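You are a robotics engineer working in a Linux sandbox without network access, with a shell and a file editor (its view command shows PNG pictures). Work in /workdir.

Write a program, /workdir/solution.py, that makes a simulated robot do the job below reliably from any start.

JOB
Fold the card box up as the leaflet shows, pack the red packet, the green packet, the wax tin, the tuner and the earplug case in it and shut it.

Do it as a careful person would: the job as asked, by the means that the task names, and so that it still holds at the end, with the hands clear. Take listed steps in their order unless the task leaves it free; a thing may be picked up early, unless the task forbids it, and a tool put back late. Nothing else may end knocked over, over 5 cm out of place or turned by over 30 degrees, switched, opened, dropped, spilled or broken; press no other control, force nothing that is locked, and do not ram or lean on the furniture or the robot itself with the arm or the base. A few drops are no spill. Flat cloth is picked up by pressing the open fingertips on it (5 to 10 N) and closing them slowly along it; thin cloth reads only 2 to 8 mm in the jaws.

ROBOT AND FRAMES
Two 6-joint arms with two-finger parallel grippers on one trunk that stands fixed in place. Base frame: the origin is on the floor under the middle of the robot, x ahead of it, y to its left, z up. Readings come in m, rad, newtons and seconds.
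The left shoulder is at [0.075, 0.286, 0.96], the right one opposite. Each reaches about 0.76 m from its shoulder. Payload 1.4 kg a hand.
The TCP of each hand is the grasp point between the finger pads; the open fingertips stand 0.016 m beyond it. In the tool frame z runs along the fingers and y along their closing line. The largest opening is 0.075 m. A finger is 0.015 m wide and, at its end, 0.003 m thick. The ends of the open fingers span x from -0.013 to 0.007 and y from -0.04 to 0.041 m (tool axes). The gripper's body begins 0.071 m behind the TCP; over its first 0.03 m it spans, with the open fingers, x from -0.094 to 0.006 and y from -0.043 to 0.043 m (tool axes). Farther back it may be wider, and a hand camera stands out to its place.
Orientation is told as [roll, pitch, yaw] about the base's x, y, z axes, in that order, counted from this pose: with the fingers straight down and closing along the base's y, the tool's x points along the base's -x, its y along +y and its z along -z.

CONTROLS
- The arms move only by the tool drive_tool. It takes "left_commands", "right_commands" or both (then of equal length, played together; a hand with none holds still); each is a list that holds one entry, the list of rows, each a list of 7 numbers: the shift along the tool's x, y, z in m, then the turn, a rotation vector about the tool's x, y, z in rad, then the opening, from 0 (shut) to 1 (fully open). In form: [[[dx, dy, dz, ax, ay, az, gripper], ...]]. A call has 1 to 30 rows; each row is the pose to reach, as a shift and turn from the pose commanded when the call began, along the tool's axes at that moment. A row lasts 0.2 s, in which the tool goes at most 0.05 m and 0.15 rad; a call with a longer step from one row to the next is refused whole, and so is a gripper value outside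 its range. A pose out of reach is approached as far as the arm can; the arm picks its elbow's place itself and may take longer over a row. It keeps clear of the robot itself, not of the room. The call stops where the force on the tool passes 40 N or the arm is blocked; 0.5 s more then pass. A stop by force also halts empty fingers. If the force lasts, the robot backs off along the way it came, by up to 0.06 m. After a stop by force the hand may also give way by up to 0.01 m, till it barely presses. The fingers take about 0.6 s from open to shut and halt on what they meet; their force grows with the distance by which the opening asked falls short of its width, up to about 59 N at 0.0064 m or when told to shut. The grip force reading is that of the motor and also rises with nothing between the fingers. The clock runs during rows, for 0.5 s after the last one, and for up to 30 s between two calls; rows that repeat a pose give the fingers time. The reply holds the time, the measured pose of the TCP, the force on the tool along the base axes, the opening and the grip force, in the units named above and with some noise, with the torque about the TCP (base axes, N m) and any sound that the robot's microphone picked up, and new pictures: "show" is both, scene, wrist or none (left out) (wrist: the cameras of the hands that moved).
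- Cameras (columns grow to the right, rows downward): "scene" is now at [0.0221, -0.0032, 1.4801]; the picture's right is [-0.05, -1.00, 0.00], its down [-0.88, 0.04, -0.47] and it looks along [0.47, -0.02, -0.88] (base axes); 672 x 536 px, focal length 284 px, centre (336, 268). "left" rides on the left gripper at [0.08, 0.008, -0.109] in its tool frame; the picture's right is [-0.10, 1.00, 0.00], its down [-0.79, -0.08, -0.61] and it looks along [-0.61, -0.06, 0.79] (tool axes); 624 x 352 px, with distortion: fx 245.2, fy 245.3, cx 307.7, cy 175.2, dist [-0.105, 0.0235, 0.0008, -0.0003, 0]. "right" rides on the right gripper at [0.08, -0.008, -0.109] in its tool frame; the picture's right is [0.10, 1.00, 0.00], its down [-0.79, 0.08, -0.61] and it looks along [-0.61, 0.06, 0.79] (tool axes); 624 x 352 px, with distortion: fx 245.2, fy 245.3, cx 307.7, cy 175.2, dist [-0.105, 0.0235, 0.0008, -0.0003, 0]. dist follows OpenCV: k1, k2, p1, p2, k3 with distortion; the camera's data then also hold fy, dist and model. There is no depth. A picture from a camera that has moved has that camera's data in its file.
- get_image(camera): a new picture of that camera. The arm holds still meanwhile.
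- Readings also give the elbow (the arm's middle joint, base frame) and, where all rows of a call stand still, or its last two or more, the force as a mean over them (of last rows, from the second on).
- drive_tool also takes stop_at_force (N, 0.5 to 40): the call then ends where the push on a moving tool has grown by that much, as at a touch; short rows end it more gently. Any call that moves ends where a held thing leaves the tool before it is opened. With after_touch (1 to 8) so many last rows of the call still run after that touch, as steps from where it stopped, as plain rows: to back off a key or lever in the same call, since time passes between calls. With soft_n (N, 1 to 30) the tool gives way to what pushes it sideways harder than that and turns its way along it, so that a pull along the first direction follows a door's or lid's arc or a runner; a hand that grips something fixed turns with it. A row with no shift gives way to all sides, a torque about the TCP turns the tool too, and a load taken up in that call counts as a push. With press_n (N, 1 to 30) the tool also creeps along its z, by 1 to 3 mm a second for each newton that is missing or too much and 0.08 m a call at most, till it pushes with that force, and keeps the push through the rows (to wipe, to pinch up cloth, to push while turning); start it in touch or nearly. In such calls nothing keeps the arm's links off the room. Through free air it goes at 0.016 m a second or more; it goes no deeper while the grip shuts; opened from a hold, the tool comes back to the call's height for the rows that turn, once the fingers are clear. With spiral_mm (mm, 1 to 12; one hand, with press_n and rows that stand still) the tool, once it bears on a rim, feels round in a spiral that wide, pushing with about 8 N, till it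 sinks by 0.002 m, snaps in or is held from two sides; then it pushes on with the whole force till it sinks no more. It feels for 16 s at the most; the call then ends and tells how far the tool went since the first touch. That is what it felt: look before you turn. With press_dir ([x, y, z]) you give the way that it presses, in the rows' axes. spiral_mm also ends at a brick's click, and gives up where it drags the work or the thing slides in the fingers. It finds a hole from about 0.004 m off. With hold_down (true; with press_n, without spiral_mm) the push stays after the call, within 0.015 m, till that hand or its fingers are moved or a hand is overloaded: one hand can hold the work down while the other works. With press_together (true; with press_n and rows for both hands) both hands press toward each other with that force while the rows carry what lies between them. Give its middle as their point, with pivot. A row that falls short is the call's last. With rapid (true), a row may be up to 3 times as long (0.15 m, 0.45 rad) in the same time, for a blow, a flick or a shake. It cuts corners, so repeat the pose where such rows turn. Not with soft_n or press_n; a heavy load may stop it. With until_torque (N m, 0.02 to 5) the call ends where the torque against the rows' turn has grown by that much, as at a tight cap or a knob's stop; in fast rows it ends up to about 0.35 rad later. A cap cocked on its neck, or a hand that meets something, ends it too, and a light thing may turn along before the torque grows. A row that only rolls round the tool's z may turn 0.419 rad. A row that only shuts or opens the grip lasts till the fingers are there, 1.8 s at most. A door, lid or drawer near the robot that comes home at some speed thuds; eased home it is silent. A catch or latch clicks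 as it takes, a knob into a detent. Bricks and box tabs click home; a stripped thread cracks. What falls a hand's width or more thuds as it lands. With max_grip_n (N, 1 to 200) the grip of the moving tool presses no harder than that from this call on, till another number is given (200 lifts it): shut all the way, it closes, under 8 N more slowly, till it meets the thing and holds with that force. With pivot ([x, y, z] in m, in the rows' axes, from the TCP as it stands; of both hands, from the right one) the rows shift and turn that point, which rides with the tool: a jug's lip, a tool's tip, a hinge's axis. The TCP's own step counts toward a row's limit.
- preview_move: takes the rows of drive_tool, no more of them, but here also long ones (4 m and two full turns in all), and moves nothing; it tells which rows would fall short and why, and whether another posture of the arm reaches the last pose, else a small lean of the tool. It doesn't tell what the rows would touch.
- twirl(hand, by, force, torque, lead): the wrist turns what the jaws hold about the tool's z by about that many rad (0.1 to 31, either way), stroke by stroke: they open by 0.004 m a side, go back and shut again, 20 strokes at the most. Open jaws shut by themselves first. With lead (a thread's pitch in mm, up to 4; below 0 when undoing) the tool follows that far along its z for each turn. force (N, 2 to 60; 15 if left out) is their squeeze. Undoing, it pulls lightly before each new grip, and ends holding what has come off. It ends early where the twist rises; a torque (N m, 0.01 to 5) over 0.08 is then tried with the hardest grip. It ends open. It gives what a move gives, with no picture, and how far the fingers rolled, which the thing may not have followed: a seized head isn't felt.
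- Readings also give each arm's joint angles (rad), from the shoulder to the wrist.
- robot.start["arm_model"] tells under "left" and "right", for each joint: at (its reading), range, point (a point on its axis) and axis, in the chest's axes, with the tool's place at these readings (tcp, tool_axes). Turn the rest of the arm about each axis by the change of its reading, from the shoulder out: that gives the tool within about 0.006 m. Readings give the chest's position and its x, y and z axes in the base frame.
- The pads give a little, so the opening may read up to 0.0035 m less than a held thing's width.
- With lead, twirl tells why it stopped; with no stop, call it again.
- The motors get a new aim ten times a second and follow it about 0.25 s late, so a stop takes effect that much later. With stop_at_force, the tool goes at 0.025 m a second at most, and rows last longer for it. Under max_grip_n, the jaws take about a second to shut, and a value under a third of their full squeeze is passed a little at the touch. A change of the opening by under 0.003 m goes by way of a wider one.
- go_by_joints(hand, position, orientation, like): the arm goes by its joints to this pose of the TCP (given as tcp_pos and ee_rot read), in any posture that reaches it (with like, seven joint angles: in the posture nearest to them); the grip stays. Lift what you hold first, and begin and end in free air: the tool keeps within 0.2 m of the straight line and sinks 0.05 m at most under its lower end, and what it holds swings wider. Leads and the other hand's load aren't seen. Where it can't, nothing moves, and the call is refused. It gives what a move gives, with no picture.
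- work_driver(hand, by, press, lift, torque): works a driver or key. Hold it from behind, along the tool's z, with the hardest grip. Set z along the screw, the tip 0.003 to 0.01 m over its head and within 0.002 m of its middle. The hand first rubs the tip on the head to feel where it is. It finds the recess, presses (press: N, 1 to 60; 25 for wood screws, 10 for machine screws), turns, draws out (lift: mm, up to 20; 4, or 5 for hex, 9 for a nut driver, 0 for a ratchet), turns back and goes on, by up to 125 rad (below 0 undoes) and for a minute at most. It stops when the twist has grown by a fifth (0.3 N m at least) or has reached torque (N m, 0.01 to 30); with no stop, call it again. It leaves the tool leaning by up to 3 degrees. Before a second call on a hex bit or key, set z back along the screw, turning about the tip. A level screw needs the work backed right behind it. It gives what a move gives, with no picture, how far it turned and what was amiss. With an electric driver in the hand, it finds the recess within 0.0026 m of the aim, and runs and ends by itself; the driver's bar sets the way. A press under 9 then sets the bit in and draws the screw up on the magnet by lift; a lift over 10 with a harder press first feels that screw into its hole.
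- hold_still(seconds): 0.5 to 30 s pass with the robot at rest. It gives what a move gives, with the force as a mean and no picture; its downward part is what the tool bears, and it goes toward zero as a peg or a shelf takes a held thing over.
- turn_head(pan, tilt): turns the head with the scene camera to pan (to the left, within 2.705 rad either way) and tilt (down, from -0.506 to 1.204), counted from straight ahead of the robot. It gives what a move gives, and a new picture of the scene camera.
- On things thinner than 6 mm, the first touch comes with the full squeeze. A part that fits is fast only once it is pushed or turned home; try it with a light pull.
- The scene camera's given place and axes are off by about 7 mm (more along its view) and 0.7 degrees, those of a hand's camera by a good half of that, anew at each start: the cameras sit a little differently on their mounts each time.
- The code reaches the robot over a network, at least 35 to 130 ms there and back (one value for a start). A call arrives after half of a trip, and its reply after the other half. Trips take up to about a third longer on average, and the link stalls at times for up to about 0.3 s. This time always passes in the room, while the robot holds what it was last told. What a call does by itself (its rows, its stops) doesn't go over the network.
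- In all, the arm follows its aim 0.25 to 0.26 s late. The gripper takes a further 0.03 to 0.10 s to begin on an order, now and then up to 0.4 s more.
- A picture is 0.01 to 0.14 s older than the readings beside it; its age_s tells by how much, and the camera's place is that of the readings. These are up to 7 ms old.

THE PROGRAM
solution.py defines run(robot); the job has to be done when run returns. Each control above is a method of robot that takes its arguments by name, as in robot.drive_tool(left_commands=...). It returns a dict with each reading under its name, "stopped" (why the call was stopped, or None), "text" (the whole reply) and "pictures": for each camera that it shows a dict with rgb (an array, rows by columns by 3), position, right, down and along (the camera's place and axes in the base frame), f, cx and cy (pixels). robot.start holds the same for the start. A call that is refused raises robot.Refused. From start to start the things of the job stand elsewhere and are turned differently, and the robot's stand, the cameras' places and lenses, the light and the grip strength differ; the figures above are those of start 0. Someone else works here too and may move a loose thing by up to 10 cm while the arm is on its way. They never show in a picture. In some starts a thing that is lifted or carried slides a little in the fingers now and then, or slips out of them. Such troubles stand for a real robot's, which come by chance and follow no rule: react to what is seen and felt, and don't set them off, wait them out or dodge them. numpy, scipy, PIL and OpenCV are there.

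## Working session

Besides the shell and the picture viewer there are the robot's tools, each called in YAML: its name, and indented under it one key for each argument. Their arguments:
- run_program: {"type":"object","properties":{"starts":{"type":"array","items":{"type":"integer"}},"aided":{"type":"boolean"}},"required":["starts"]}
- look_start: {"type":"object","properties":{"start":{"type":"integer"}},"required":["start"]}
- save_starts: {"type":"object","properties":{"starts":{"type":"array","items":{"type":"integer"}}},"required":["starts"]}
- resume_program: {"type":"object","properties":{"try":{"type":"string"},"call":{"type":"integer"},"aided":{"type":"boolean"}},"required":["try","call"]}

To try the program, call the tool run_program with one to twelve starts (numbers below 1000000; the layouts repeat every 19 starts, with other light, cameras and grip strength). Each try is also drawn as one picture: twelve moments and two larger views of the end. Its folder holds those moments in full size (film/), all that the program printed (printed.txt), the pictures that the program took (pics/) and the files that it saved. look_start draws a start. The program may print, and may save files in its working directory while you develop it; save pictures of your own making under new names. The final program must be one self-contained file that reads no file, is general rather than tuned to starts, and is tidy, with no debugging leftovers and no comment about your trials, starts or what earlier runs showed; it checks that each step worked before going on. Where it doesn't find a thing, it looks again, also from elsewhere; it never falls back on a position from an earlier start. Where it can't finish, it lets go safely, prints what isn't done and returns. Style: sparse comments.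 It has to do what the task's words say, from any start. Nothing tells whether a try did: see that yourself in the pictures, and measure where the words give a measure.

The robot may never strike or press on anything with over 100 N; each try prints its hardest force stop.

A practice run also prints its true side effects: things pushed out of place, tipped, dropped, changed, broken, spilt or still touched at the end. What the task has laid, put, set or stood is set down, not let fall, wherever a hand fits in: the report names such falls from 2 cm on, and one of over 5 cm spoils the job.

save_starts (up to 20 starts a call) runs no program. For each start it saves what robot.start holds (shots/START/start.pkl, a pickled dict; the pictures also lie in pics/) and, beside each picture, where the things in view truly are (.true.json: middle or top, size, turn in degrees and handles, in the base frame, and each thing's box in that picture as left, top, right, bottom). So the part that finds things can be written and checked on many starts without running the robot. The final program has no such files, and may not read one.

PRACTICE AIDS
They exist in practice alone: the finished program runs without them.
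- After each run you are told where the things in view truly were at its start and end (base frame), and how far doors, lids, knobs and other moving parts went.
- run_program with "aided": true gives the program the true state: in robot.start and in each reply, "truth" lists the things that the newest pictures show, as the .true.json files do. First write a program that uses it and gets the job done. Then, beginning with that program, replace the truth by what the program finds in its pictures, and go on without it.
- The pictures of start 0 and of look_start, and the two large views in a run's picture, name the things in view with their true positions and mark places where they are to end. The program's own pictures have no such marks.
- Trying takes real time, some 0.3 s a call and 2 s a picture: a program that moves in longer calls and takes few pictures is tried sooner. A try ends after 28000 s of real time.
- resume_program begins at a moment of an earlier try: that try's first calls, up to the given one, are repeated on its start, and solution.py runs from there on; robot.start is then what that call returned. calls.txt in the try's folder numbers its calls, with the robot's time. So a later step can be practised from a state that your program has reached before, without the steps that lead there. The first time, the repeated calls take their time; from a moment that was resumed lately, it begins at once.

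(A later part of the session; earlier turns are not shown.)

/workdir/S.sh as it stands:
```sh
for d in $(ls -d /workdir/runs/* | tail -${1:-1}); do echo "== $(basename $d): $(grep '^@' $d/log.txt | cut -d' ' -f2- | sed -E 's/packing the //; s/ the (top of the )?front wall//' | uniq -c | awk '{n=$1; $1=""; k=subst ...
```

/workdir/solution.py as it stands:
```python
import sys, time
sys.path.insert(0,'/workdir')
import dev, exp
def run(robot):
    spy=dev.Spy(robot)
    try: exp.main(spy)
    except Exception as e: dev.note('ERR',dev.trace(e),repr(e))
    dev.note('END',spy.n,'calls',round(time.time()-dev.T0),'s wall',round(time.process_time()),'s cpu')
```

run_program:
  starts: [211,21,204,209,210,212,213,215,217]
  aided: true

```text
start 211: the program ran to its end; ended at 1693 s after 676 calls; force stops 0; side effects: none; picture: runs/101_start211/film.png
truly, at the start (base frame, m): card box middle [0.442, 0.12, 0.721], turned -112.0 degrees; red packet middle [0.474, -0.256, 0.734], turned 98.0 degrees; card box inside top [0.444, 0.119, 0.723], turned -112.0 degrees; green packet middle [0.461, -0.168, 0.734], turned 98.0 degrees; wax tin middle [0.544, -0.248, 0.734], turned 98.0 degrees; tuner middle [0.53, -0.159, 0.734], turned 98.0 degrees; earplug case middle [0.604, -0.193, 0.734], turned 98.0 degrees; card box right front ear middle [0.311, 0.049, 0.721], turned to -0.0 degrees (shut 90.0, open 0.0); card box right side middle [0.401, 0.014, 0.721], turned to 0.0 degrees (shut 90.0, open 0.0); card box front wall middle [0.355, 0.154, 0.721], turned to -0.0 degrees (shut 90.0, open 0.0); card box wall top middle [0.331, 0.164, 0.721], turned to -0.0 degrees (shut 90.0, open 0.0); card box inner wall middle [0.307, 0.173, 0.721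], turned to 0.0 degrees (shut 90.0, open 0.0); card box right back ear middle [0.488, -0.02, 0.721], turned to 0.0 degrees (shut 90.0, open 0.0); goods tray middle [0.537, -0.203, 0.726], turned 98.0 degrees; card box back wall middle [0.53, 0.085, 0.721], turned to -0.0 degrees (shut 90.0, open 0.0); card box left front ear middle [0.394, 0.261, 0.721], turned to -0.0 degrees (shut 90.0, open 0.0)
truly, at the end (base frame, m): card box middle [0.307, 0.132, 0.721], turned -1.0 degrees; card box inside top [0.307, 0.133, 0.723], turned -1.0 degrees; card box back wall middle [0.309, 0.204, 0.744], turned to 87.4 degrees (shut 90.0, open 0.0); card box wall top middle [0.305, 0.063, 0.766], turned to 91.2 degrees (shut 90.0, open 0.0); card box front wall middle [0.305, 0.06, 0.744], turned to 89.4 degrees (shut 90.0, open 0.0); card box inner wall middle [0.305, 0.067, 0.744], turned to 87.9 degrees (shut 90.0, open 0.0); card box lid flap middle [0.305, 0.071, 0.742], turned to 84.4 degrees (shut 90.0, open 0.0); card box lid middle [0.307, 0.139, 0.763], turned to 95.2 degrees (shut 90.0, open 0.0); card box left lid wing middle [0.22, 0.139, 0.746], turned to 89.4 degrees (shut 90.0, open 0.0); goods tray middle [0.537, -0.203, 0.726], turned 98.0 degrees; card box left side middle [0.215, 0.134, 0.744], turned to 89.7 degrees (shut 90.0, open 0.0); card box right side middle [0.398, 0.129, 0.744], turned to 89.7 degrees (shut 90.0, open 0.0)
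truly, parts that move: card box right front ear turns from 90 (shut) to 0 (open) degrees: -0 at the start, -5.8 to 132.9 on the way, 89.6 at the end; card box right side turns from 90 (shut) to 0 (open) degrees: 0 at the start, -0.1 to 138.6 on the way, 89.7 at the end; card box front wall turns from 90 (shut) to 0 (open) degrees: -0 at the start, -0.4 to 93.7 on the way, 89.4 at the end; card box wall top turns from 90 (shut) to 0 (open) degrees: -0 at the start, -0 to 120.8 on the way, 91.2 at the end; card box inner wall turns from 90 (shut) to 0 (open) degrees: 0 at the start, 0 to 108.6 on the way, 87.9 at the end; card box right back ear turns from 90 (shut) to 0 (open) degrees: 0 at the start, -6.1 to 151.1 on the way, 89.4 at the end; card box back wall turns from 90 (shut) to 0 (open) degrees: -0 at the start, -1 to 90.7 on the way, 87.4 at the end; card box left front ear turns from 90 (shut) to 0 (open) degrees: -0 at the start, -6.2 to 133.3 on the way, 89.6 at the end

start 21: the program ran to its end; ended at 1944 s after 818 calls; force stops 1, the hardest at 40 N; side effects: none; picture: runs/101_start21/film.png
truly, at the start (base frame, m): card box middle [0.442, 0.12, 0.721], turned -112.0 degrees; red packet middle [0.474, -0.256, 0.734], turned 98.0 degrees; card box inside top [0.444, 0.119, 0.723], turned -112.0 degrees; green packet middle [0.461, -0.168, 0.734], turned 98.0 degrees; wax tin middle [0.544, -0.248, 0.734], turned 98.0 degrees; tuner middle [0.53, -0.159, 0.734], turned 98.0 degrees; earplug case middle [0.604, -0.193, 0.734], turned 98.0 degrees; card box right front ear middle [0.311, 0.049, 0.721], turned to -0.0 degrees (shut 90.0, open 0.0); card box right side middle [0.401, 0.014, 0.721], turned to 0.0 degrees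 (shut 90.0, open 0.0); card box inner wall middle [0.307, 0.173, 0.721], turned to 0.0 degrees (shut 90.0, open 0.0); card box wall top middle [0.331, 0.164, 0.721], turned to -0.0 degrees (shut 90.0, open 0.0); card box front wall middle [0.355, 0.154, 0.721], turned to -0.0 degrees (shut 90.0, open 0.0); card box right back ear middle [0.488, -0.02, 0.721], turned to 0.0 degrees (shut 90.0, open 0.0); card box left front ear middle [0.394, 0.261, 0.721], turned to -0.0 degrees (shut 90.0, open 0.0); goods tray middle [0.537, -0.203, 0.726], turned 98.0 degrees; card box back wall middle [0.53, 0.085, 0.721], turned to -0.0 degrees (shut 90.0, open 0.0)
truly, at the end (base frame, m): card box inside top [0.311, 0.137, 0.723], turned -3.0 degrees; card box back wall middle [0.315, 0.208, 0.744], turned to 87.3 degrees (shut 90.0, open 0.0); card box wall top middle [0.308, 0.067, 0.766], turned to 90.8 degrees (shut 90.0, open 0.0); card box front wall middle [0.308, 0.064, 0.744], turned to 89.4 degrees (shut 90.0, open 0.0); card box inner wall middle [0.308, 0.071, 0.744], turned to 88.3 degrees (shut 90.0, open 0.0); card box lid flap middle [0.308, 0.076, 0.743], turned to 84.6 degrees (shut 90.0, open 0.0); card box lid middle [0.311, 0.143, 0.764], turned to 95.0 degrees (shut 90.0, open 0.0); card box left lid wing middle [0.224, 0.145, 0.747], turned to 89.5 degrees (shut 90.0, open 0.0); goods tray middle [0.537, -0.203, 0.726], turned 98.0 degrees; card box left side middle [0.22, 0.14, 0.744], turned to 89.7 degrees (shut 90.0, open 0.0); card box right side middle [0.403, 0.131, 0.744], turned to 89.7 degrees (shut 90.0, open 0.0)
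truly, parts that move: card box right front ear turns from 90 (shut) to 0 (open) degrees: -0 at the start, -6.5 to 124.1 on the way, 89.6 at the end; card box right side turns from 90 (shut) to 0 (open) degrees: 0 at the start, 0 to 139 on the way, 89.7 at the end; card box inner wall turns from 90 (shut) to 0 (open) degrees: 0 at the start, 0 to 109.2 on the way, 88.3 at the end; card box wall top turns from 90 (shut) to 0 (open) degrees: -0 at the start, -0 to 114.2 on the way, 90.8 at the end; card box front wall turns from 90 (shut) to 0 (open) degrees: -0 at the start, -0.2 to 94 on the way, 89.4 at the end; card box right back ear turns from 90 (shut) to 0 (open) degrees: 0 at the start, -6.7 to 150.1 on the way, 89.4 at the end; card box left front ear turns from 90 (shut) to 0 (open) degrees: -0 at the start, -5.7 to 123.8 on the way, 89.6 at the end; card box back wall turns from 90 (shut) to 0 (open) degrees: -0 at the start, -1 to 90.8 on the way, 87.3 at the end
locking the front wall: the left hand cannot reach
locking the front wall: stopped in row 2 (left hand): the force on the tool passed its limit at 40 N (the readings are from after the stop); the commanded pose is now the measured one
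locking the front wall: the left hand cannot reach
locking the front wall: the left hand cannot reach
locking the front wall: the left hand cannot reach
locking the front wall: the left hand cannot reach

start 204: the program ran to its end; ended at 1569 s after 628 calls; force stops 0; side effects: none; picture: runs/101_start204/film.png
truly, at the start (base frame, m): card box middle [0.35, 0.199, 0.721], turned -63.0 degrees; red packet middle [0.359, -0.051, 0.734], turned -24.0 degrees; card box inside top [0.352, 0.2, 0.723], turned -63.0 degrees; green packet middle [0.44, -0.087, 0.734], turned -24.0 degrees; wax tin middle [0.329, -0.114, 0.734], turned -24.0 degrees; tuner middle [0.411, -0.151, 0.734], turned -24.0 degrees; earplug case middle [0.343, -0.195, 0.734], turned -24.0 degrees; card box right side middle [0.403, 0.098, 0.721], turned to 0.0 degrees (shut 90.0, open 0.0); card box front wall middle [0.267, 0.156, 0.721], turned to -0.0 degrees (shut 90.0, open 0.0); card box back wall middle [0.434, 0.243, 0.721], turned to -0.0 degrees (shut 90.0, open 0.0); card box wall top middle [0.244, 0.144, 0.721], turned to -0.0 degrees (shut 90.0, open 0.0); card box right front ear middle [0.317, 0.054, 0.721], turned to -0.0 degrees (shut 90.0, open 0.0); card box right back ear middle [0.486, 0.141, 0.721], turned to 0.0 degrees (shut 90.0, open 0.0); card box inner wall middle [0.221, 0.132, 0.721], turned to 0.0 degrees (shut 90.0, open 0.0); card box left side middle [0.298, 0.301, 0.721], turned to 0.0 degrees (shut 90.0, open 0.0); card box left front ear middle [0.212, 0.256, 0.721], turned to -0.0 degrees (shut 90.0, open 0.0)
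truly, at the end (base frame, m): card box middle [0.337, 0.123, 0.721], turned -2.0 degrees; card box inside top [0.337, 0.125, 0.723], turned -2.0 degrees; goods tray middle [0.37, -0.133, 0.726], turned -24.0 degrees; card box wall top middle [0.335, 0.055, 0.766], turned to 90.8 degrees (shut 90.0, open 0.0); card box front wall middle [0.334, 0.051, 0.744], turned to 89.3 degrees (shut 90.0, open 0.0); card box inner wall middle [0.335, 0.059, 0.744], turned to 88.3 degrees (shut 90.0, open 0.0); card box back wall middle [0.34, 0.196, 0.744], turned to 87.3 degrees (shut 90.0, open 0.0); card box lid flap middle [0.335, 0.063, 0.744], turned to 85.1 degrees (shut 90.0, open 0.0); card box left side middle [0.245, 0.127, 0.744], turned to 89.6 degrees (shut 90.0, open 0.0); card box lid middle [0.337, 0.13, 0.764], turned to 94.5 degrees (shut 90.0, open 0.0); card box left lid wing middle [0.25, 0.131, 0.747], turned to 89.5 degrees (shut 90.0, open 0.0); card box right side middle [0.429, 0.12, 0.744], turned to 89.6 degrees (shut 90.0, open 0.0); orange t-shirt middle [0.648, 0.622, 0.755], its own corners (two of the hem, then the upper outer ends) [[0.653, 0.702, 0.722], [0.671, 0.627, 0.721], [0.55, 0.605, 0.721], [0.721, 0.682, 0.723]], the middle of its top edge [0.596, 0.53, 0.722], 17% lying open
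truly, parts that move: card box right side turns from 90 (shut) to 0 (open) degrees: 0 at the start, 0 to 139.1 on the way, 89.6 at the end; card box front wall turns from 90 (shut) to 0 (open) degrees: -0 at the start, -0.9 to 94.1 on the way, 89.3 at the end; card box back wall turns from 90 (shut) to 0 (open) degrees: -0 at the start, -1.7 to 90.6 on the way, 87.3 at the end; card box wall top turns from 90 (shut) to 0 (open) degrees: -0 at the start, -0 to 109.1 on the way, 90.8 at the end; card box right front ear turns from 90 (shut) to 0 (open) degrees: -0 at the start, -6.7 to 122.8 on the way, 89.6 at the end; card box right back ear turns from 90 (shut) to 0 (open) degrees: 0 at the start, -6.8 to 144.3 on the way, 89.4 at the end; card box inner wall turns from 90 (shut) to 0 (open) degrees: 0 at the start, 0 to 111 on the way, 88.3 at the end; card box left side turns from 90 (shut) to 0 (open) degrees: 0 at the start, -0.1 to 138.4 on the way, 89.6 at the end

start 209: the program ran to its end; ended at 1569 s after 635 calls; force stops 1, the hardest at 40 N; side effects: none; picture: runs/101_start209/film.png
truly, at the start (base frame, m): card box middle [0.404, 0.181, 0.721], turned -97.0 degrees; red packet middle [0.529, -0.194, 0.734], turned 172.0 degrees; card box inside top [0.406, 0.18, 0.723], turned -97.0 degrees; green packet middle [0.441, -0.182, 0.734], turned 172.0 degrees; wax tin middle [0.54, -0.125, 0.734], turned 172.0 degrees; tuner middle [0.451, -0.113, 0.734], turned 172.0 degrees; earplug case middle [0.505, -0.052, 0.734], turned 172.0 degrees; card box right front ear middle [0.294, 0.079, 0.721], turned to -0.0 degrees (shut 90.0, open 0.0); card box front wall middle [0.311, 0.192, 0.721], turned to -0.0 degrees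 (shut 90.0, open 0.0); card box wall top middle [0.285, 0.195, 0.721], turned to -0.0 degrees (shut 90.0, open 0.0); card box inner wall middle [0.26, 0.198, 0.721], turned to 0.0 degrees (shut 90.0, open 0.0); card box right side middle [0.39, 0.067, 0.721], turned to 0.0 degrees (shut 90.0, open 0.0); card box left front ear middle [0.322, 0.306, 0.721], turned to -0.0 degrees (shut 90.0, open 0.0); card box right back ear middle [0.483, 0.056, 0.721], turned to 0.0 degrees (shut 90.0, open 0.0); card box back wall middle [0.498, 0.169, 0.721], turned to -0.0 degrees (shut 90.0, open 0.0); card box left side middle [0.418, 0.294, 0.721], turned to 0.0 degrees (shut 90.0, open 0.0)
truly, at the end (base frame, m): card box middle [0.336, 0.124, 0.721], turned -1.0 degrees; card box inside top [0.336, 0.126, 0.723], turned -1.0 degrees; card box wall top middle [0.335, 0.056, 0.766], turned to 90.7 degrees (shut 90.0, open 0.0); card box back wall middle [0.337, 0.197, 0.744], turned to 87.3 degrees (shut 90.0, open 0.0); card box front wall middle [0.335, 0.052, 0.744], turned to 89.3 degrees (shut 90.0, open 0.0); card box inner wall middle [0.335, 0.059, 0.744], turned to 88.4 degrees (shut 90.0, open 0.0); card box lid flap middle [0.335, 0.064, 0.745], turned to 85.5 degrees (shut 90.0, open 0.0); goods tray middle [0.496, -0.119, 0.726], turned 172.0 degrees; card box lid middle [0.336, 0.131, 0.765], turned to 94.1 degrees (shut 90.0, open 0.0); card box left lid wing middle [0.249, 0.13, 0.748], turned to 89.6 degrees (shut 90.0, open 0.0); card box left side middle [0.244, 0.126, 0.744], turned to 89.4 degrees (shut 90.0, open 0.0); card box right side middle [0.427, 0.123, 0.744], turned to 89.4 degrees (shut 90.0, open 0.0)
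truly, parts that move: card box right front ear turns from 90 (shut) to 0 (open) degrees: -0 at the start, -6.6 to 119.5 on the way, 89.6 at the end; card box front wall turns from 90 (shut) to 0 (open) degrees: -0 at the start, -0.7 to 93.8 on the way, 89.3 at the end; card box wall top turns from 90 (shut) to 0 (open) degrees: -0 at the start, -0 to 116.5 on the way, 90.7 at the end; card box inner wall turns from 90 (shut) to 0 (open) degrees: 0 at the start, 0 to 110.8 on the way, 88.4 at the end; card box right side turns from 90 (shut) to 0 (open) degrees: 0 at the start, 0 to 139 on the way, 89.4 at the end; card box left front ear turns from 90 (shut) to 0 (open) degrees: -0 at the start, -5 to 127.5 on the way, 89.6 at the end; card box right back ear turns from 90 (shut) to 0 (open) degrees: 0 at the start, -6.8 to 147.7 on the way, 89.4 at the end; card box back wall turns from 90 (shut) to 0 (open) degrees: -0 at the start, -1.6 to 90.6 on the way, 87.3 at the end
folding the right front ear: stopped in row 12 (left hand): the force on the tool passed its limit at 40 N (the readings are from after the stop); the commanded pose is now the measured one

start 210: the program ran to its end; ended at 1503 s after 609 calls; force stops 1, the hardest at 40 N; side effects: none; picture: runs/101_start210/film.png
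truly, at the start (base frame, m): card box middle [0.341, 0.06, 0.721], turned -71.0 degrees; red packet middle [0.331, -0.21, 0.734], turned 15.0 degrees; card box inside top [0.343, 0.061, 0.723], turned -71.0 degrees; green packet middle [0.417, -0.188, 0.734], turned 15.0 degrees; wax tin middle [0.347, -0.278, 0.734], turned 15.0 degrees; tuner middle [0.434, -0.256, 0.734], turned 15.0 degrees; earplug case middle [0.407, -0.333, 0.734], turned 15.0 degrees; card box front wall middle [0.252, 0.03, 0.721], turned to -0.0 degrees (shut 90.0, open 0.0); card box wall top middle [0.228, 0.021, 0.721], turned to -0.0 degrees (shut 90.0, open 0.0); card box right front ear middle [0.287, -0.079, 0.721], turned to -0.0 degrees (shut 90.0, open 0.0); card box inner wall middle [0.204, 0.013, 0.721], turned to 0.0 degrees (shut 90.0, open 0.0); card box right side middle [0.378, -0.048, 0.721], turned to 0.0 degrees (shut 90.0, open 0.0); card box left front ear middle [0.213, 0.137, 0.721], turned to -0.0 degrees (shut 90.0, open 0.0); goods tray middle [0.39, -0.267, 0.726], turned 15.0 degrees; card box left side middle [0.305, 0.168, 0.721], turned to 0.0 degrees (shut 90.0, open 0.0); card box back wall middle [0.431, 0.091, 0.721], turned to -0.0 degrees (shut 90.0, open 0.0)
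truly, at the end (base frame, m): card box middle [0.328, 0.127, 0.721], turned -1.0 degrees; card box inside top [0.328, 0.129, 0.723], turned -1.0 degrees; goods tray middle [0.39, -0.267, 0.726], turned 15.0 degrees; card box back wall middle [0.329, 0.2, 0.744], turned to 87.3 degrees (shut 90.0, open 0.0); card box wall top middle [0.327, 0.059, 0.766], turned to 91.3 degrees (shut 90.0, open 0.0); card box front wall middle [0.327, 0.055, 0.744], turned to 89.4 degrees (shut 90.0, open 0.0); card box inner wall middle [0.327, 0.062, 0.744], turned to 87.8 degrees (shut 90.0, open 0.0); card box lid flap middle [0.328, 0.067, 0.744], turned to 84.9 degrees (shut 90.0, open 0.0); card box lid middle [0.328, 0.134, 0.764], turned to 94.7 degrees (shut 90.0, open 0.0); card box left lid wing middle [0.241, 0.133, 0.747], turned to 89.6 degrees (shut 90.0, open 0.0); card box left side middle [0.237, 0.128, 0.744], turned to 89.6 degrees (shut 90.0, open 0.0); card box right side middle [0.42, 0.126, 0.744], turned to 89.6 degrees (shut 90.0, open 0.0); orange t-shirt middle [0.648, 0.572, 0.755], its own corners (two of the hem, then the upper outer ends) [[0.653, 0.653, 0.722], [0.671, 0.577, 0.721], [0.55, 0.556, 0.721], [0.721, 0.633, 0.723]], the middle of its top edge [0.595, 0.48, 0.722], 17% lying open
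truly, parts that move: card box front wall turns from 90 (shut) to 0 (open) degrees: -0 at the start, -0.2 to 93.7 on the way, 89.4 at the end; card box wall top turns from 90 (shut) to 0 (open) degrees: -0 at the start, -0 to 116.4 on the way, 91.3 at the end; card box right front ear turns from 90 (shut) to 0 (open) degrees: -0 at the start, -5.8 to 124.1 on the way, 89.6 at the end; card box inner wall turns from 90 (shut) to 0 (open) degrees: 0 at the start, 0 to 110.3 on the way, 87.8 at the end; card box right side turns from 90 (shut) to 0 (open) degrees: 0 at the start, -0.1 to 138.6 on the way, 89.6 at the end; card box left front ear turns from 90 (shut) to 0 (open) degrees: -0 at the start, -5.9 to 127.7 on the way, 89.6 at the end; card box left side turns from 90 (shut) to 0 (open) degrees: 0 at the start, 0 to 138.6 on the way, 89.6 at the end; card box back wall turns from 90 (shut) to 0 (open) degrees: -0 at the start, -1.9 to 90.6 on the way, 87.3 at the end
bending the top of the front wall: stopped in row 6 (right hand): the force on the tool passed its limit at 40 N (the readings are from after the stop); the commanded pose is now the measured one

start 212: the program ran to its end; ended at 1516 s after 628 calls; force stops 0; side effects: none; picture: runs/101_start212/film.png
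truly, at the start (base frame, m): card box middle [0.402, 0.137, 0.721], turned -92.0 degrees; red packet middle [0.425, -0.271, 0.734], turned 124.0 degrees; card box inside top [0.404, 0.137, 0.723], turned -92.0 degrees; green packet middle [0.376, -0.197, 0.734], turned 124.0 degrees; wax tin middle [0.485, -0.234, 0.734], turned 124.0 degrees; tuner middle [0.434, -0.159, 0.734], turned 124.0 degrees; earplug case middle [0.516, -0.158, 0.734], turned 124.0 degrees; card box right front ear middle [0.303, 0.025, 0.721], turned to -0.0 degrees (shut 90.0, open 0.0); card box front wall middle [0.308, 0.139, 0.721], turned to -0.0 degrees (shut 90.0, open 0.0); card box wall top middle [0.282, 0.14, 0.721], turned to -0.0 degrees (shut 90.0, open 0.0); card box inner wall middle [0.257, 0.14, 0.721], turned to 0.0 degrees (shut 90.0, open 0.0); card box right side middle [0.399, 0.022, 0.721], turned to 0.0 degrees (shut 90.0, open 0.0); goods tray middle [0.459, -0.196, 0.726], turned 124.0 degrees; card box left front ear middle [0.309, 0.253, 0.721], turned to -0.0 degrees (shut 90.0, open 0.0); card box right back ear middle [0.493, 0.02, 0.721], turned to 0.0 degrees (shut 90.0, open 0.0); card box back wall middle [0.497, 0.134, 0.721], turned to -0.0 degrees (shut 90.0, open 0.0)
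truly, at the end (base frame, m): card box inside top [0.332, 0.131, 0.723], turned -2.0 degrees; card box back wall middle [0.334, 0.202, 0.744], turned to 87.4 degrees (shut 90.0, open 0.0); goods tray middle [0.459, -0.196, 0.726], turned 124.0 degrees; card box wall top middle [0.329, 0.061, 0.766], turned to 91.5 degrees (shut 90.0, open 0.0); card box front wall middle [0.329, 0.058, 0.744], turned to 89.4 degrees (shut 90.0, open 0.0); card box inner wall middle [0.329, 0.065, 0.744], turned to 87.6 degrees (shut 90.0, open 0.0); card box lid flap middle [0.329, 0.069, 0.743], turned to 84.5 degrees (shut 90.0, open 0.0); card box lid middle [0.332, 0.137, 0.764], turned to 95.1 degrees (shut 90.0, open 0.0); card box left lid wing middle [0.245, 0.138, 0.747], turned to 89.7 degrees (shut 90.0, open 0.0); card box left side middle [0.24, 0.133, 0.744], turned to 89.6 degrees (shut 90.0, open 0.0); card box right side middle [0.423, 0.126, 0.744], turned to 89.6 degrees (shut 90.0, open 0.0)
truly, parts that move: card box right front ear turns from 90 (shut) to 0 (open) degrees: -0 at the start, -6 to 121.2 on the way, 89.6 at the end; card box front wall turns from 90 (shut) to 0 (open) degrees: -0 at the start, -0.2 to 93.9 on the way, 89.4 at the end; card box wall top turns from 90 (shut) to 0 (open) degrees: -0 at the start, -0 to 116.3 on the way, 91.5 at the end; card box inner wall turns from 90 (shut) to 0 (open) degrees: 0 at the start, 0 to 108.8 on the way, 87.6 at the end; card box right side turns from 90 (shut) to 0 (open) degrees: 0 at the start, 0 to 138.7 on the way, 89.6 at the end; card box left front ear turns from 90 (shut) to 0 (open) degrees: -0 at the start, -5.6 to 124.9 on the way, 89.6 at the end; card box right back ear turns from 90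 (shut) to 0 (open) degrees: 0 at the start, -6.2 to 144.6 on the way, 89.4 at the end; card box back wall turns from 90 (shut) to 0 (open) degrees: -0 at the start, -1.4 to 90.6 on the way, 87.4 at the end
packing the tuner: it is not to be seen

start 213: the program ran to its end; ended at 1683 s after 662 calls; force stops 1, the hardest at 40 N; side effects: none; picture: runs/101_start213/film.png
truly, at the start (base frame, m): card box middle [0.444, 0.169, 0.721], turned -102.0 degrees; red packet middle [0.593, -0.152, 0.734], turned -20.0 degrees; green packet middle [0.677, -0.182, 0.734], turned -20.0 degrees; wax tin middle [0.568, -0.217, 0.734], turned -20.0 degrees; tuner middle [0.652, -0.247, 0.734], turned -20.0 degrees; earplug case middle [0.587, -0.296, 0.734], turned -20.0 degrees; card box right front ear middle [0.326, 0.077, 0.721], turned to -0.0 degrees (shut 90.0, open 0.0); card box inner wall middle [0.302, 0.198, 0.721], turned to 0.0 degrees (shut 90.0, open 0.0); card box right side middle [0.421, 0.057, 0.721], turned to 0.0 degrees (shut 90.0, open 0.0); card box wall top middle [0.326, 0.193, 0.721], turned to -0.0 degrees (shut 90.0, open 0.0); card box front wall middle [0.352, 0.188, 0.721], turned to -0.0 degrees (shut 90.0, open 0.0); card box right back ear middle [0.513, 0.038, 0.721], turned to 0.0 degrees (shut 90.0, open 0.0); card box left front ear middle [0.372, 0.3, 0.721], turned to -0.0 degrees (shut 90.0, open 0.0); card box back wall middle [0.536, 0.15, 0.721], turned to -0.0 degrees (shut 90.0, open 0.0); card box left side middle [0.467, 0.28, 0.721], turned to 0.0 degrees (shut 90.0, open 0.0); card box right lid wing middle [0.605, 0.029, 0.721], turned to 0.0 degrees (shut 90.0, open 0.0)
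truly, at the end (base frame, m): card box middle [0.33, 0.122, 0.721], turned -1.0 degrees; card box inside top [0.33, 0.124, 0.723], turned -1.0 degrees; card box back wall middle [0.332, 0.195, 0.744], turned to 87.3 degrees (shut 90.0, open 0.0); card box wall top middle [0.328, 0.054, 0.766], turned to 91.7 degrees (shut 90.0, open 0.0); card box front wall middle [0.328, 0.051, 0.744], turned to 89.4 degrees (shut 90.0, open 0.0); card box inner wall middle [0.328, 0.058, 0.744], turned to 87.4 degrees (shut 90.0, open 0.0); card box lid flap middle [0.329, 0.062, 0.743], turned to 84.8 degrees (shut 90.0, open 0.0); card box lid middle [0.33, 0.129, 0.764], turned to 94.8 degrees (shut 90.0, open 0.0); card box left lid wing middle [0.243, 0.129, 0.747], turned to 89.6 degrees (shut 90.0, open 0.0); card box left side middle [0.238, 0.125, 0.744], turned to 89.6 degrees (shut 90.0, open 0.0); card box right side middle [0.422, 0.12, 0.744], turned to 89.6 degrees (shut 90.0, open 0.0); goods tray middle [0.61, -0.232, 0.726], turned -20.0 degrees
truly, parts that move: card box right front ear turns from 90 (shut) to 0 (open) degrees: -0 at the start, -5.4 to 132.5 on the way, 89.6 at the end; card box inner wall turns from 90 (shut) to 0 (open) degrees: 0 at the start, 0 to 110.7 on the way, 87.4 at the end; card box right side turns from 90 (shut) to 0 (open) degrees: 0 at the start, 0 to 138.3 on the way, 89.6 at the end; card box wall top turns from 90 (shut) to 0 (open) degrees: -0 at the start, -0 to 115.9 on the way, 91.7 at the end; card box front wall turns from 90 (shut) to 0 (open) degrees: -0 at the start, -0.3 to 93.4 on the way, 89.4 at the end; card box right back ear turns from 90 (shut) to 0 (open) degrees: 0 at the start, -5.6 to 151.6 on the way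, 89.4 at the end; card box left front ear turns from 90 (shut) to 0 (open) degrees: -0 at the start, -5.7 to 126.1 on the way, 89.6 at the end; card box back wall turns from 90 (shut) to 0 (open) degrees: -0 at the start, -1.3 to 90.7 on the way, 87.3 at the end
folding the left front ear: stopped in row 8 (left hand): the force on the tool passed its limit at 40 N (the readings are from after the stop); the commanded pose is now the measured one

start 215: the program ran to its end; ended at 1580 s after 637 calls; force stops 0; side effects: none; picture: runs/101_start215/film.png
truly, at the start (base frame, m): card box middle [0.347, 0.179, 0.721], turned -74.0 degrees; red packet middle [0.553, -0.138, 0.734], turned -120.0 degrees; card box inside top [0.349, 0.179, 0.723], turned -74.0 degrees; green packet middle [0.509, -0.216, 0.734], turned -120.0 degrees; wax tin middle [0.494, -0.102, 0.734], turned -120.0 degrees; tuner middle [0.449, -0.18, 0.734], turned -120.0 degrees; earplug case middle [0.412, -0.108, 0.734], turned -120.0 degrees; card box right side middle [0.379, 0.069, 0.721], turned to 0.0 degrees (shut 90.0, open 0.0); card box back wall middle [0.438, 0.205, 0.721], turned to -0.0 degrees (shut 90.0, open 0.0); goods tray middle [0.471, -0.141, 0.726], turned -120.0 degrees; card box right back ear middle [0.469, 0.095, 0.721], turned to 0.0 degrees (shut 90.0, open 0.0); card box front wall middle [0.257, 0.152, 0.721], turned to -0.0 degrees (shut 90.0, open 0.0); card box right front ear middle [0.286, 0.042, 0.721], turned to -0.0 degrees (shut 90.0, open 0.0); card box wall top middle [0.232, 0.145, 0.721], turned to -0.0 degrees (shut 90.0, open 0.0); card box left side middle [0.316, 0.288, 0.721], turned to 0.0 degrees (shut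 90.0, open 0.0); card box inner wall middle [0.207, 0.138, 0.721], turned to 0.0 degrees (shut 90.0, open 0.0)
truly, at the end (base frame, m): card box inside top [0.342, 0.124, 0.723], turned -2.0 degrees; card box wall top middle [0.34, 0.053, 0.766], turned to 91.0 degrees (shut 90.0, open 0.0); card box front wall middle [0.34, 0.05, 0.744], turned to 89.3 degrees (shut 90.0, open 0.0); goods tray middle [0.471, -0.141, 0.726], turned -120.0 degrees; card box inner wall middle [0.34, 0.057, 0.744], turned to 88.1 degrees (shut 90.0, open 0.0); card box lid flap middle [0.34, 0.062, 0.744], turned to 84.9 degrees (shut 90.0, open 0.0); card box back wall middle [0.344, 0.194, 0.744], turned to 87.4 degrees (shut 90.0, open 0.0); card box left side middle [0.25, 0.124, 0.744], turned to 89.6 degrees (shut 90.0, open 0.0); card box lid middle [0.342, 0.129, 0.764], turned to 94.7 degrees (shut 90.0, open 0.0); card box left lid wing middle [0.255, 0.129, 0.747], turned to 89.3 degrees (shut 90.0, open 0.0); card box right side middle [0.434, 0.119, 0.744], turned to 89.6 degrees (shut 90.0, open 0.0); orange t-shirt middle [0.648, 0.672, 0.755], its own corners (two of the hem, then the upper outer ends) [[0.653, 0.752, 0.722], [0.671, 0.677, 0.721], [0.55, 0.655, 0.721], [0.721, 0.732, 0.723]], the middle of its top edge [0.596, 0.58, 0.722], 17% lying open
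truly, parts that move: card box right side turns from 90 (shut) to 0 (open) degrees: 0 at the start, -0.1 to 138.4 on the way, 89.6 at the end; card box back wall turns from 90 (shut) to 0 (open) degrees: -0 at the start, -1.5 to 90.6 on the way, 87.4 at the end; card box right back ear turns from 90 (shut) to 0 (open) degrees: 0 at the start, -5.8 to 144 on the way, 89.4 at the end; card box front wall turns from 90 (shut) to 0 (open) degrees: -0 at the start, -0.2 to 94.1 on the way, 89.3 at the end; card box right front ear turns from 90 (shut) to 0 (open) degrees: -0 at the start, -5.6 to 120.3 on the way, 89.6 at the end; card box wall top turns from 90 (shut) to 0 (open) degrees: -0 at the start, -0 to 116.2 on the way, 91 at the end; card box left side turns from 90 (shut) to 0 (open) degrees: 0 at the start, -0.1 to 138.7 on the way, 89.6 at the end; card box inner wall turns from 90 (shut) to 0 (open) degrees: 0 at the start, 0 to 108.6 on the way, 88.1 at the end

start 217: the program ran to its end; ended at 1567 s after 640 calls; force stops 0; side effects: none; picture: runs/101_start217/film.png
truly, at the start (base frame, m): card box middle [0.394, 0.086, 0.721], turned -12.0 degrees; red packet middle [0.486, -0.279, 0.734], turned -125.0 degrees; card box inside top [0.395, 0.088, 0.723], turned -12.0 degrees; green packet middle [0.435, -0.352, 0.734], turned -125.0 degrees; wax tin middle [0.43, -0.237, 0.734], turned -125.0 degrees; tuner middle [0.378, -0.311, 0.734], turned -125.0 degrees; earplug case middle [0.348, -0.235, 0.734], turned -125.0 degrees; card box left front ear middle [0.262, 0.016, 0.721], turned to -0.0 degrees (shut 90.0, open 0.0); card box left side middle [0.283, 0.11, 0.721], turned to 0.0 degrees (shut 90.0, open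 0.0); card box front wall middle [0.374, -0.006, 0.721], turned to -0.0 degrees (shut 90.0, open 0.0); card box wall top middle [0.369, -0.032, 0.721], turned to -0.0 degrees (shut 90.0, open 0.0); card box inner wall middle [0.363, -0.056, 0.721], turned to 0.0 degrees (shut 90.0, open 0.0); card box left back ear middle [0.303, 0.202, 0.721], turned to 0.0 degrees (shut 90.0, open 0.0); goods tray middle [0.404, -0.274, 0.726], turned -125.0 degrees; card box back wall middle [0.415, 0.178, 0.721], turned to -0.0 degrees (shut 90.0, open 0.0); card box right front ear middle [0.485, -0.033, 0.721], turned to -0.0 degrees (shut 90.0, open 0.0)
truly, at the end (base frame, m): card box middle [0.344, 0.129, 0.721], turned -4.0 degrees; card box inside top [0.345, 0.131, 0.723], turned -4.0 degrees; goods tray middle [0.404, -0.274, 0.726], turned -125.0 degrees; card box wall top middle [0.34, 0.061, 0.767], turned to 90.0 degrees (shut 90.0, open 0.0); card box front wall middle [0.34, 0.057, 0.744], turned to 89.3 degrees (shut 90.0, open 0.0); card box back wall middle [0.349, 0.202, 0.744], turned to 87.3 degrees (shut 90.0, open 0.0); card box inner wall middle [0.34, 0.064, 0.744], turned to 89.1 degrees (shut 90.0, open 0.0); card box lid flap middle [0.34, 0.069, 0.744], turned to 84.9 degrees (shut 90.0, open 0.0); card box lid middle [0.345, 0.136, 0.764], turned to 94.7 degrees (shut 90.0, open 0.0); card box left lid wing middle [0.258, 0.14, 0.747], turned to 89.3 degrees (shut 90.0, open 0.0); card box left side middle [0.253, 0.135, 0.744], turned to 89.6 degrees (shut 90.0, open 0.0); card box right side middle [0.436, 0.123, 0.744], turned to 89.6 degrees (shut 90.0, open 0.0); orange t-shirt middle [0.648, 0.522, 0.755], its own corners (two of the hem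, then the upper outer ends) [[0.653, 0.603, 0.722], [0.671, 0.527, 0.721], [0.549, 0.506, 0.721], [0.721, 0.583, 0.723]], the middle of its top edge [0.596, 0.429, 0.722], 17% lying open
truly, parts that move: card box left front ear turns from 90 (shut) to 0 (open) degrees: -0 at the start, -5.1 to 128.1 on the way, 89.6 at the end; card box left side turns from 90 (shut) to 0 (open) degrees: 0 at the start, 0 to 138.1 on the way, 89.6 at the end; card box front wall turns from 90 (shut) to 0 (open) degrees: -0 at the start, -0.2 to 93.8 on the way, 89.3 at the end; card box wall top turns from 90 (shut) to 0 (open) degrees: -0 at the start, -0 to 108.9 on the way, 90 at the end; card box inner wall turns from 90 (shut) to 0 (open) degrees: 0 at the start, 0 to 110.1 on the way, 89.1 at the end; card box left back ear turns from 90 (shut) to 0 (open) degrees: 0 at the start, -5.3 to 163.3 on the way, 89.6 at the end; card box back wall turns from 90 (shut) to 0 (open) degrees: -0 at the start, -1.3 to 90.6 on the way, 87.3 at the end; card box right front ear turns from 90 (shut) to 0 (open) degrees: -0 at the start, -5.5 to 121.7 on the way, 89.6 at the end
```

```bash
cd /workdir; sh S.sh 9
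```

```text
== 101_start204: left side x3, bending x1, locking x4,  flats 5
[-38 26 0] 92 [35 29 0] 89 [3 -30 0] 98 [55 -28 0] 91 [-50 -31 0] 90 | pushed back=90 rbe=90 lid=65 flap=111 > back=87 lbe=90 lid=94 flap=85 !y+6 !top-9 !inner+9 !back+8 !lid-12 !lbe+5 END 628 calls 1737 s wall 61 s cpu
== 101_start209: right front ear x2, bending x1, locking x4, right back ear x2,  flats 3
      1 TROUBLE stopped in row 12 (left hand): FORCE['achieve:32', '<lambda>:478', 'swing_ear:263']
[-39 27 0] -90 [36 28 0] -90 [2 -28 0] -8 [54 -26 0] -90 [-51 -28 0] 180 | pushed back=90 lid=65 flap=112 > back=87 lbe=90 lid=94 flap=86 !y+5 !top-9 !inner+9 !back+7 !flap-18 !lw+6 END 635 calls 1682 s wall 59 s cpu
== 101_start21: bending x1, locking x9,  flats 9
      1 unreachable (7, 9, array([452.7, 214.5, 795.1]), array([-1.3, 58.5, 69.2, 70.9, 70.3, 67.6]))
      1 TROUBLE the left hand cannot reach ['achieve:32', 'roll_front:369', 'hold_side:309']
      1 TROUBLE stopped in row 2 (left hand): FORCE ['achieve:32', 'roll_front:369', 'hold_side:310']
      1 unreachable (7, 9, array([450.8, 212.4, 795.1]), array([-1. , 58.2, 69.8, 70.6, 70.4, 67.6]))
      1 TROUBLE the left hand cannot reach ['achieve:32', 'roll_front:369', 'hold_side:309']
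      1 unreachable (7, 9, array([450.5, 212.7, 795.1]), array([-1. , 58.2, 69.8, 70.6, 70.4, 67.5]))
      1 TROUBLE the left hand cannot reach ['achieve:32', 'roll_front:369', 'hold_side:309']
      1 unreachable (7, 9, array([451.6, 211.9, 795.1]), array([-0.9, 58.3, 69.6, 70.7, 70.3, 67.7]))
[-40 26 0] -88 [36 29 0] -90 [1 -30 0] -113 [53 -27 0] -90 [-52 -29 0] 180 | pushed yaw=-2 back=89 lid=67 flap=110 > lbe=89 lid=95 flap=85 !y+4 !top-9 !inner+9 !back+8 END 818 calls 2037 s wall 76 s cpu
== 101_start210:  flats 4
      1 TROUBLE stopped in row 6 (right hand): FORCE['achieve:32', 'curl_front:290']
[-39 25 0] 89 [37 28 0] 89 [3 -29 0] 135 [54 -28 0] 91 [-50 -29 0] -178 | pushed back=90 rbe=90 lid=62 flap=114 > x=328 back=87 lbe=90 lid=95 flap=85 !y+6 !top-9 !inner+9 !flap-23 !lbe+6 END 609 calls 1561 s wall 59 s cpu
== 101_start211: bending x1, locking x4, right back ear x2,  flats 11
[-39 27 0] -88 [37 31 0] -87 [3 -26 0] -112 [54 -25 0] -91 [-52 -28 0] 176 | pushed back=90 lid=65 flap=118 > back=87 lbe=90 lid=95 flap=84 !y+5 !top-9 !inner+9 !back+8 END 676 calls 1799 s wall 63 s cpu
== 101_start212: left side x3, bending x1, tuner x2,  flats 3
      1 TROUBLE it is not to be seen ['<lambda>:107', 'pack:76', 'approach:62']
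[-37 28 0] -90 [36 29 0] -91 [3 -30 0] -117 [55 -28 0] -92 [-52 -30 0] -91 | pushed rbe=90 back=89 lid=66 flap=113 > lbe=90 lid=95 flap=84 !y+7 !top-10 !inner+9 !flap-17 !lw+6 END 628 calls 1673 s wall 63 s cpu
== 101_start213: left front ear x2, bending x1, right back ear x3,  flats 7
      1 TROUBLE stopped in row 8 (left hand): FORCE ['achieve:32', '<lambda>:478', 'swing_ear:263']
[-39 28 0] 90 [38 30 0] 89 [3 -26 0] 100 [54 -24 0] 88 [-49 -27 0] 89 | pushed back=89 lid=66 flap=110 > lbe=89 lid=95 flap=85 !y+6 !top-10 !inner+10 !back+7 !lid-6 !flap-19 END 662 calls 1789 s wall 64 s cpu
== 101_start215: right side x3, bending x1, locking x4,  flats 5
[-39 27 0] -89 [36 28 0] -90 [2 -29 0] 1 [54 -28 0] -91 [-50 -31 0] -86 | pushed back=89 rbe=90 lid=68 flap=111 > lbe=90 lid=95 flap=85 !y+5 !top-9 !inner+9 !back+7 !flap-9 END 637 calls 1715 s wall 61 s cpu
== 101_start217: left side x3, bending x1, flap x4,  flats 6
[-37 23 0] -91 [36 23 0] -91 [4 -31 0] -6 [55 -30 0] -91 [-52 -30 0] -1 | pushed back=90 flap=109 lid=66 rbe=90 > lbe=90 back=87 flap=85 lid=95 !y+6 !top-8 !inner+8 !flap-8 !lbe+6 END 640 calls 1793 s wall 61 s cpu
```

```bash
cd /workdir && ls && ls src && grep -n "hold_side" src/*.py && cat build.py
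```

```text
C.sh
L.sh
M.sh
S.sh
T.sh
__pycache__
build.py
cal.pkl
cal8a.pkl
cal8b.pkl
col.py
dev.py
dry.py
errs.pkl
exp.py
exp_cal.py
exp_main.py
final.py
fit.py
good
kin.py
lib.py
lk.py
mont.py
old
pics
probe.pkl
probe2.pkl
runs
shots
sight.pkl
solution.py
src
start0
stub.py
sweep.py
t10.py
t11.py
t12.py
t13.py
t14.py
t15.py
t16.py
t17.py
t18.py
t19.py
t19b.py
t2.py
t20.py
t21.py
t22.py
t23.py
t24.py
t3.py
t30.py
t31.py
t32.py
t33.py
t34.py
t35.py
t36.py
t37.py
t38.py
t39.py
t40.py
t41.py
t42.py
t7.py
t8.py
t9.py
view
vis.py
p1_arm.py
p2_motion.py
p3_box.py
p4_vision.py
p4b_track.py
p5_moves.py
p5b_push.py
p6_job.py
p7_goods.py
p8_main.py
src/p6_job.py:305:    def hold_side(self, side, press):
src/p6_job.py:367:        hands.go('left', self.hold_side(-1, 0))
src/p6_job.py:369:        held = self.hold_side(1, 8)
import glob,re,sys,ast
out=[]
for f in sorted(glob.glob('/workdir/src/p*.py')):
    out+=[l for l in open(f) if not re.match(r'\s*(note|mark)\(',l) and '#DEV' not in l]
s=''.join(out); ast.parse(s)
assert not re.search(r'\b(note|mark|trace)\(|PLAN\b|robot\.(true|news)',s)
open(sys.argv[1] if sys.argv[1:] else '/workdir/solution.py','w').write(s); print(len(out),'lines',max(map(len,out)))
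```

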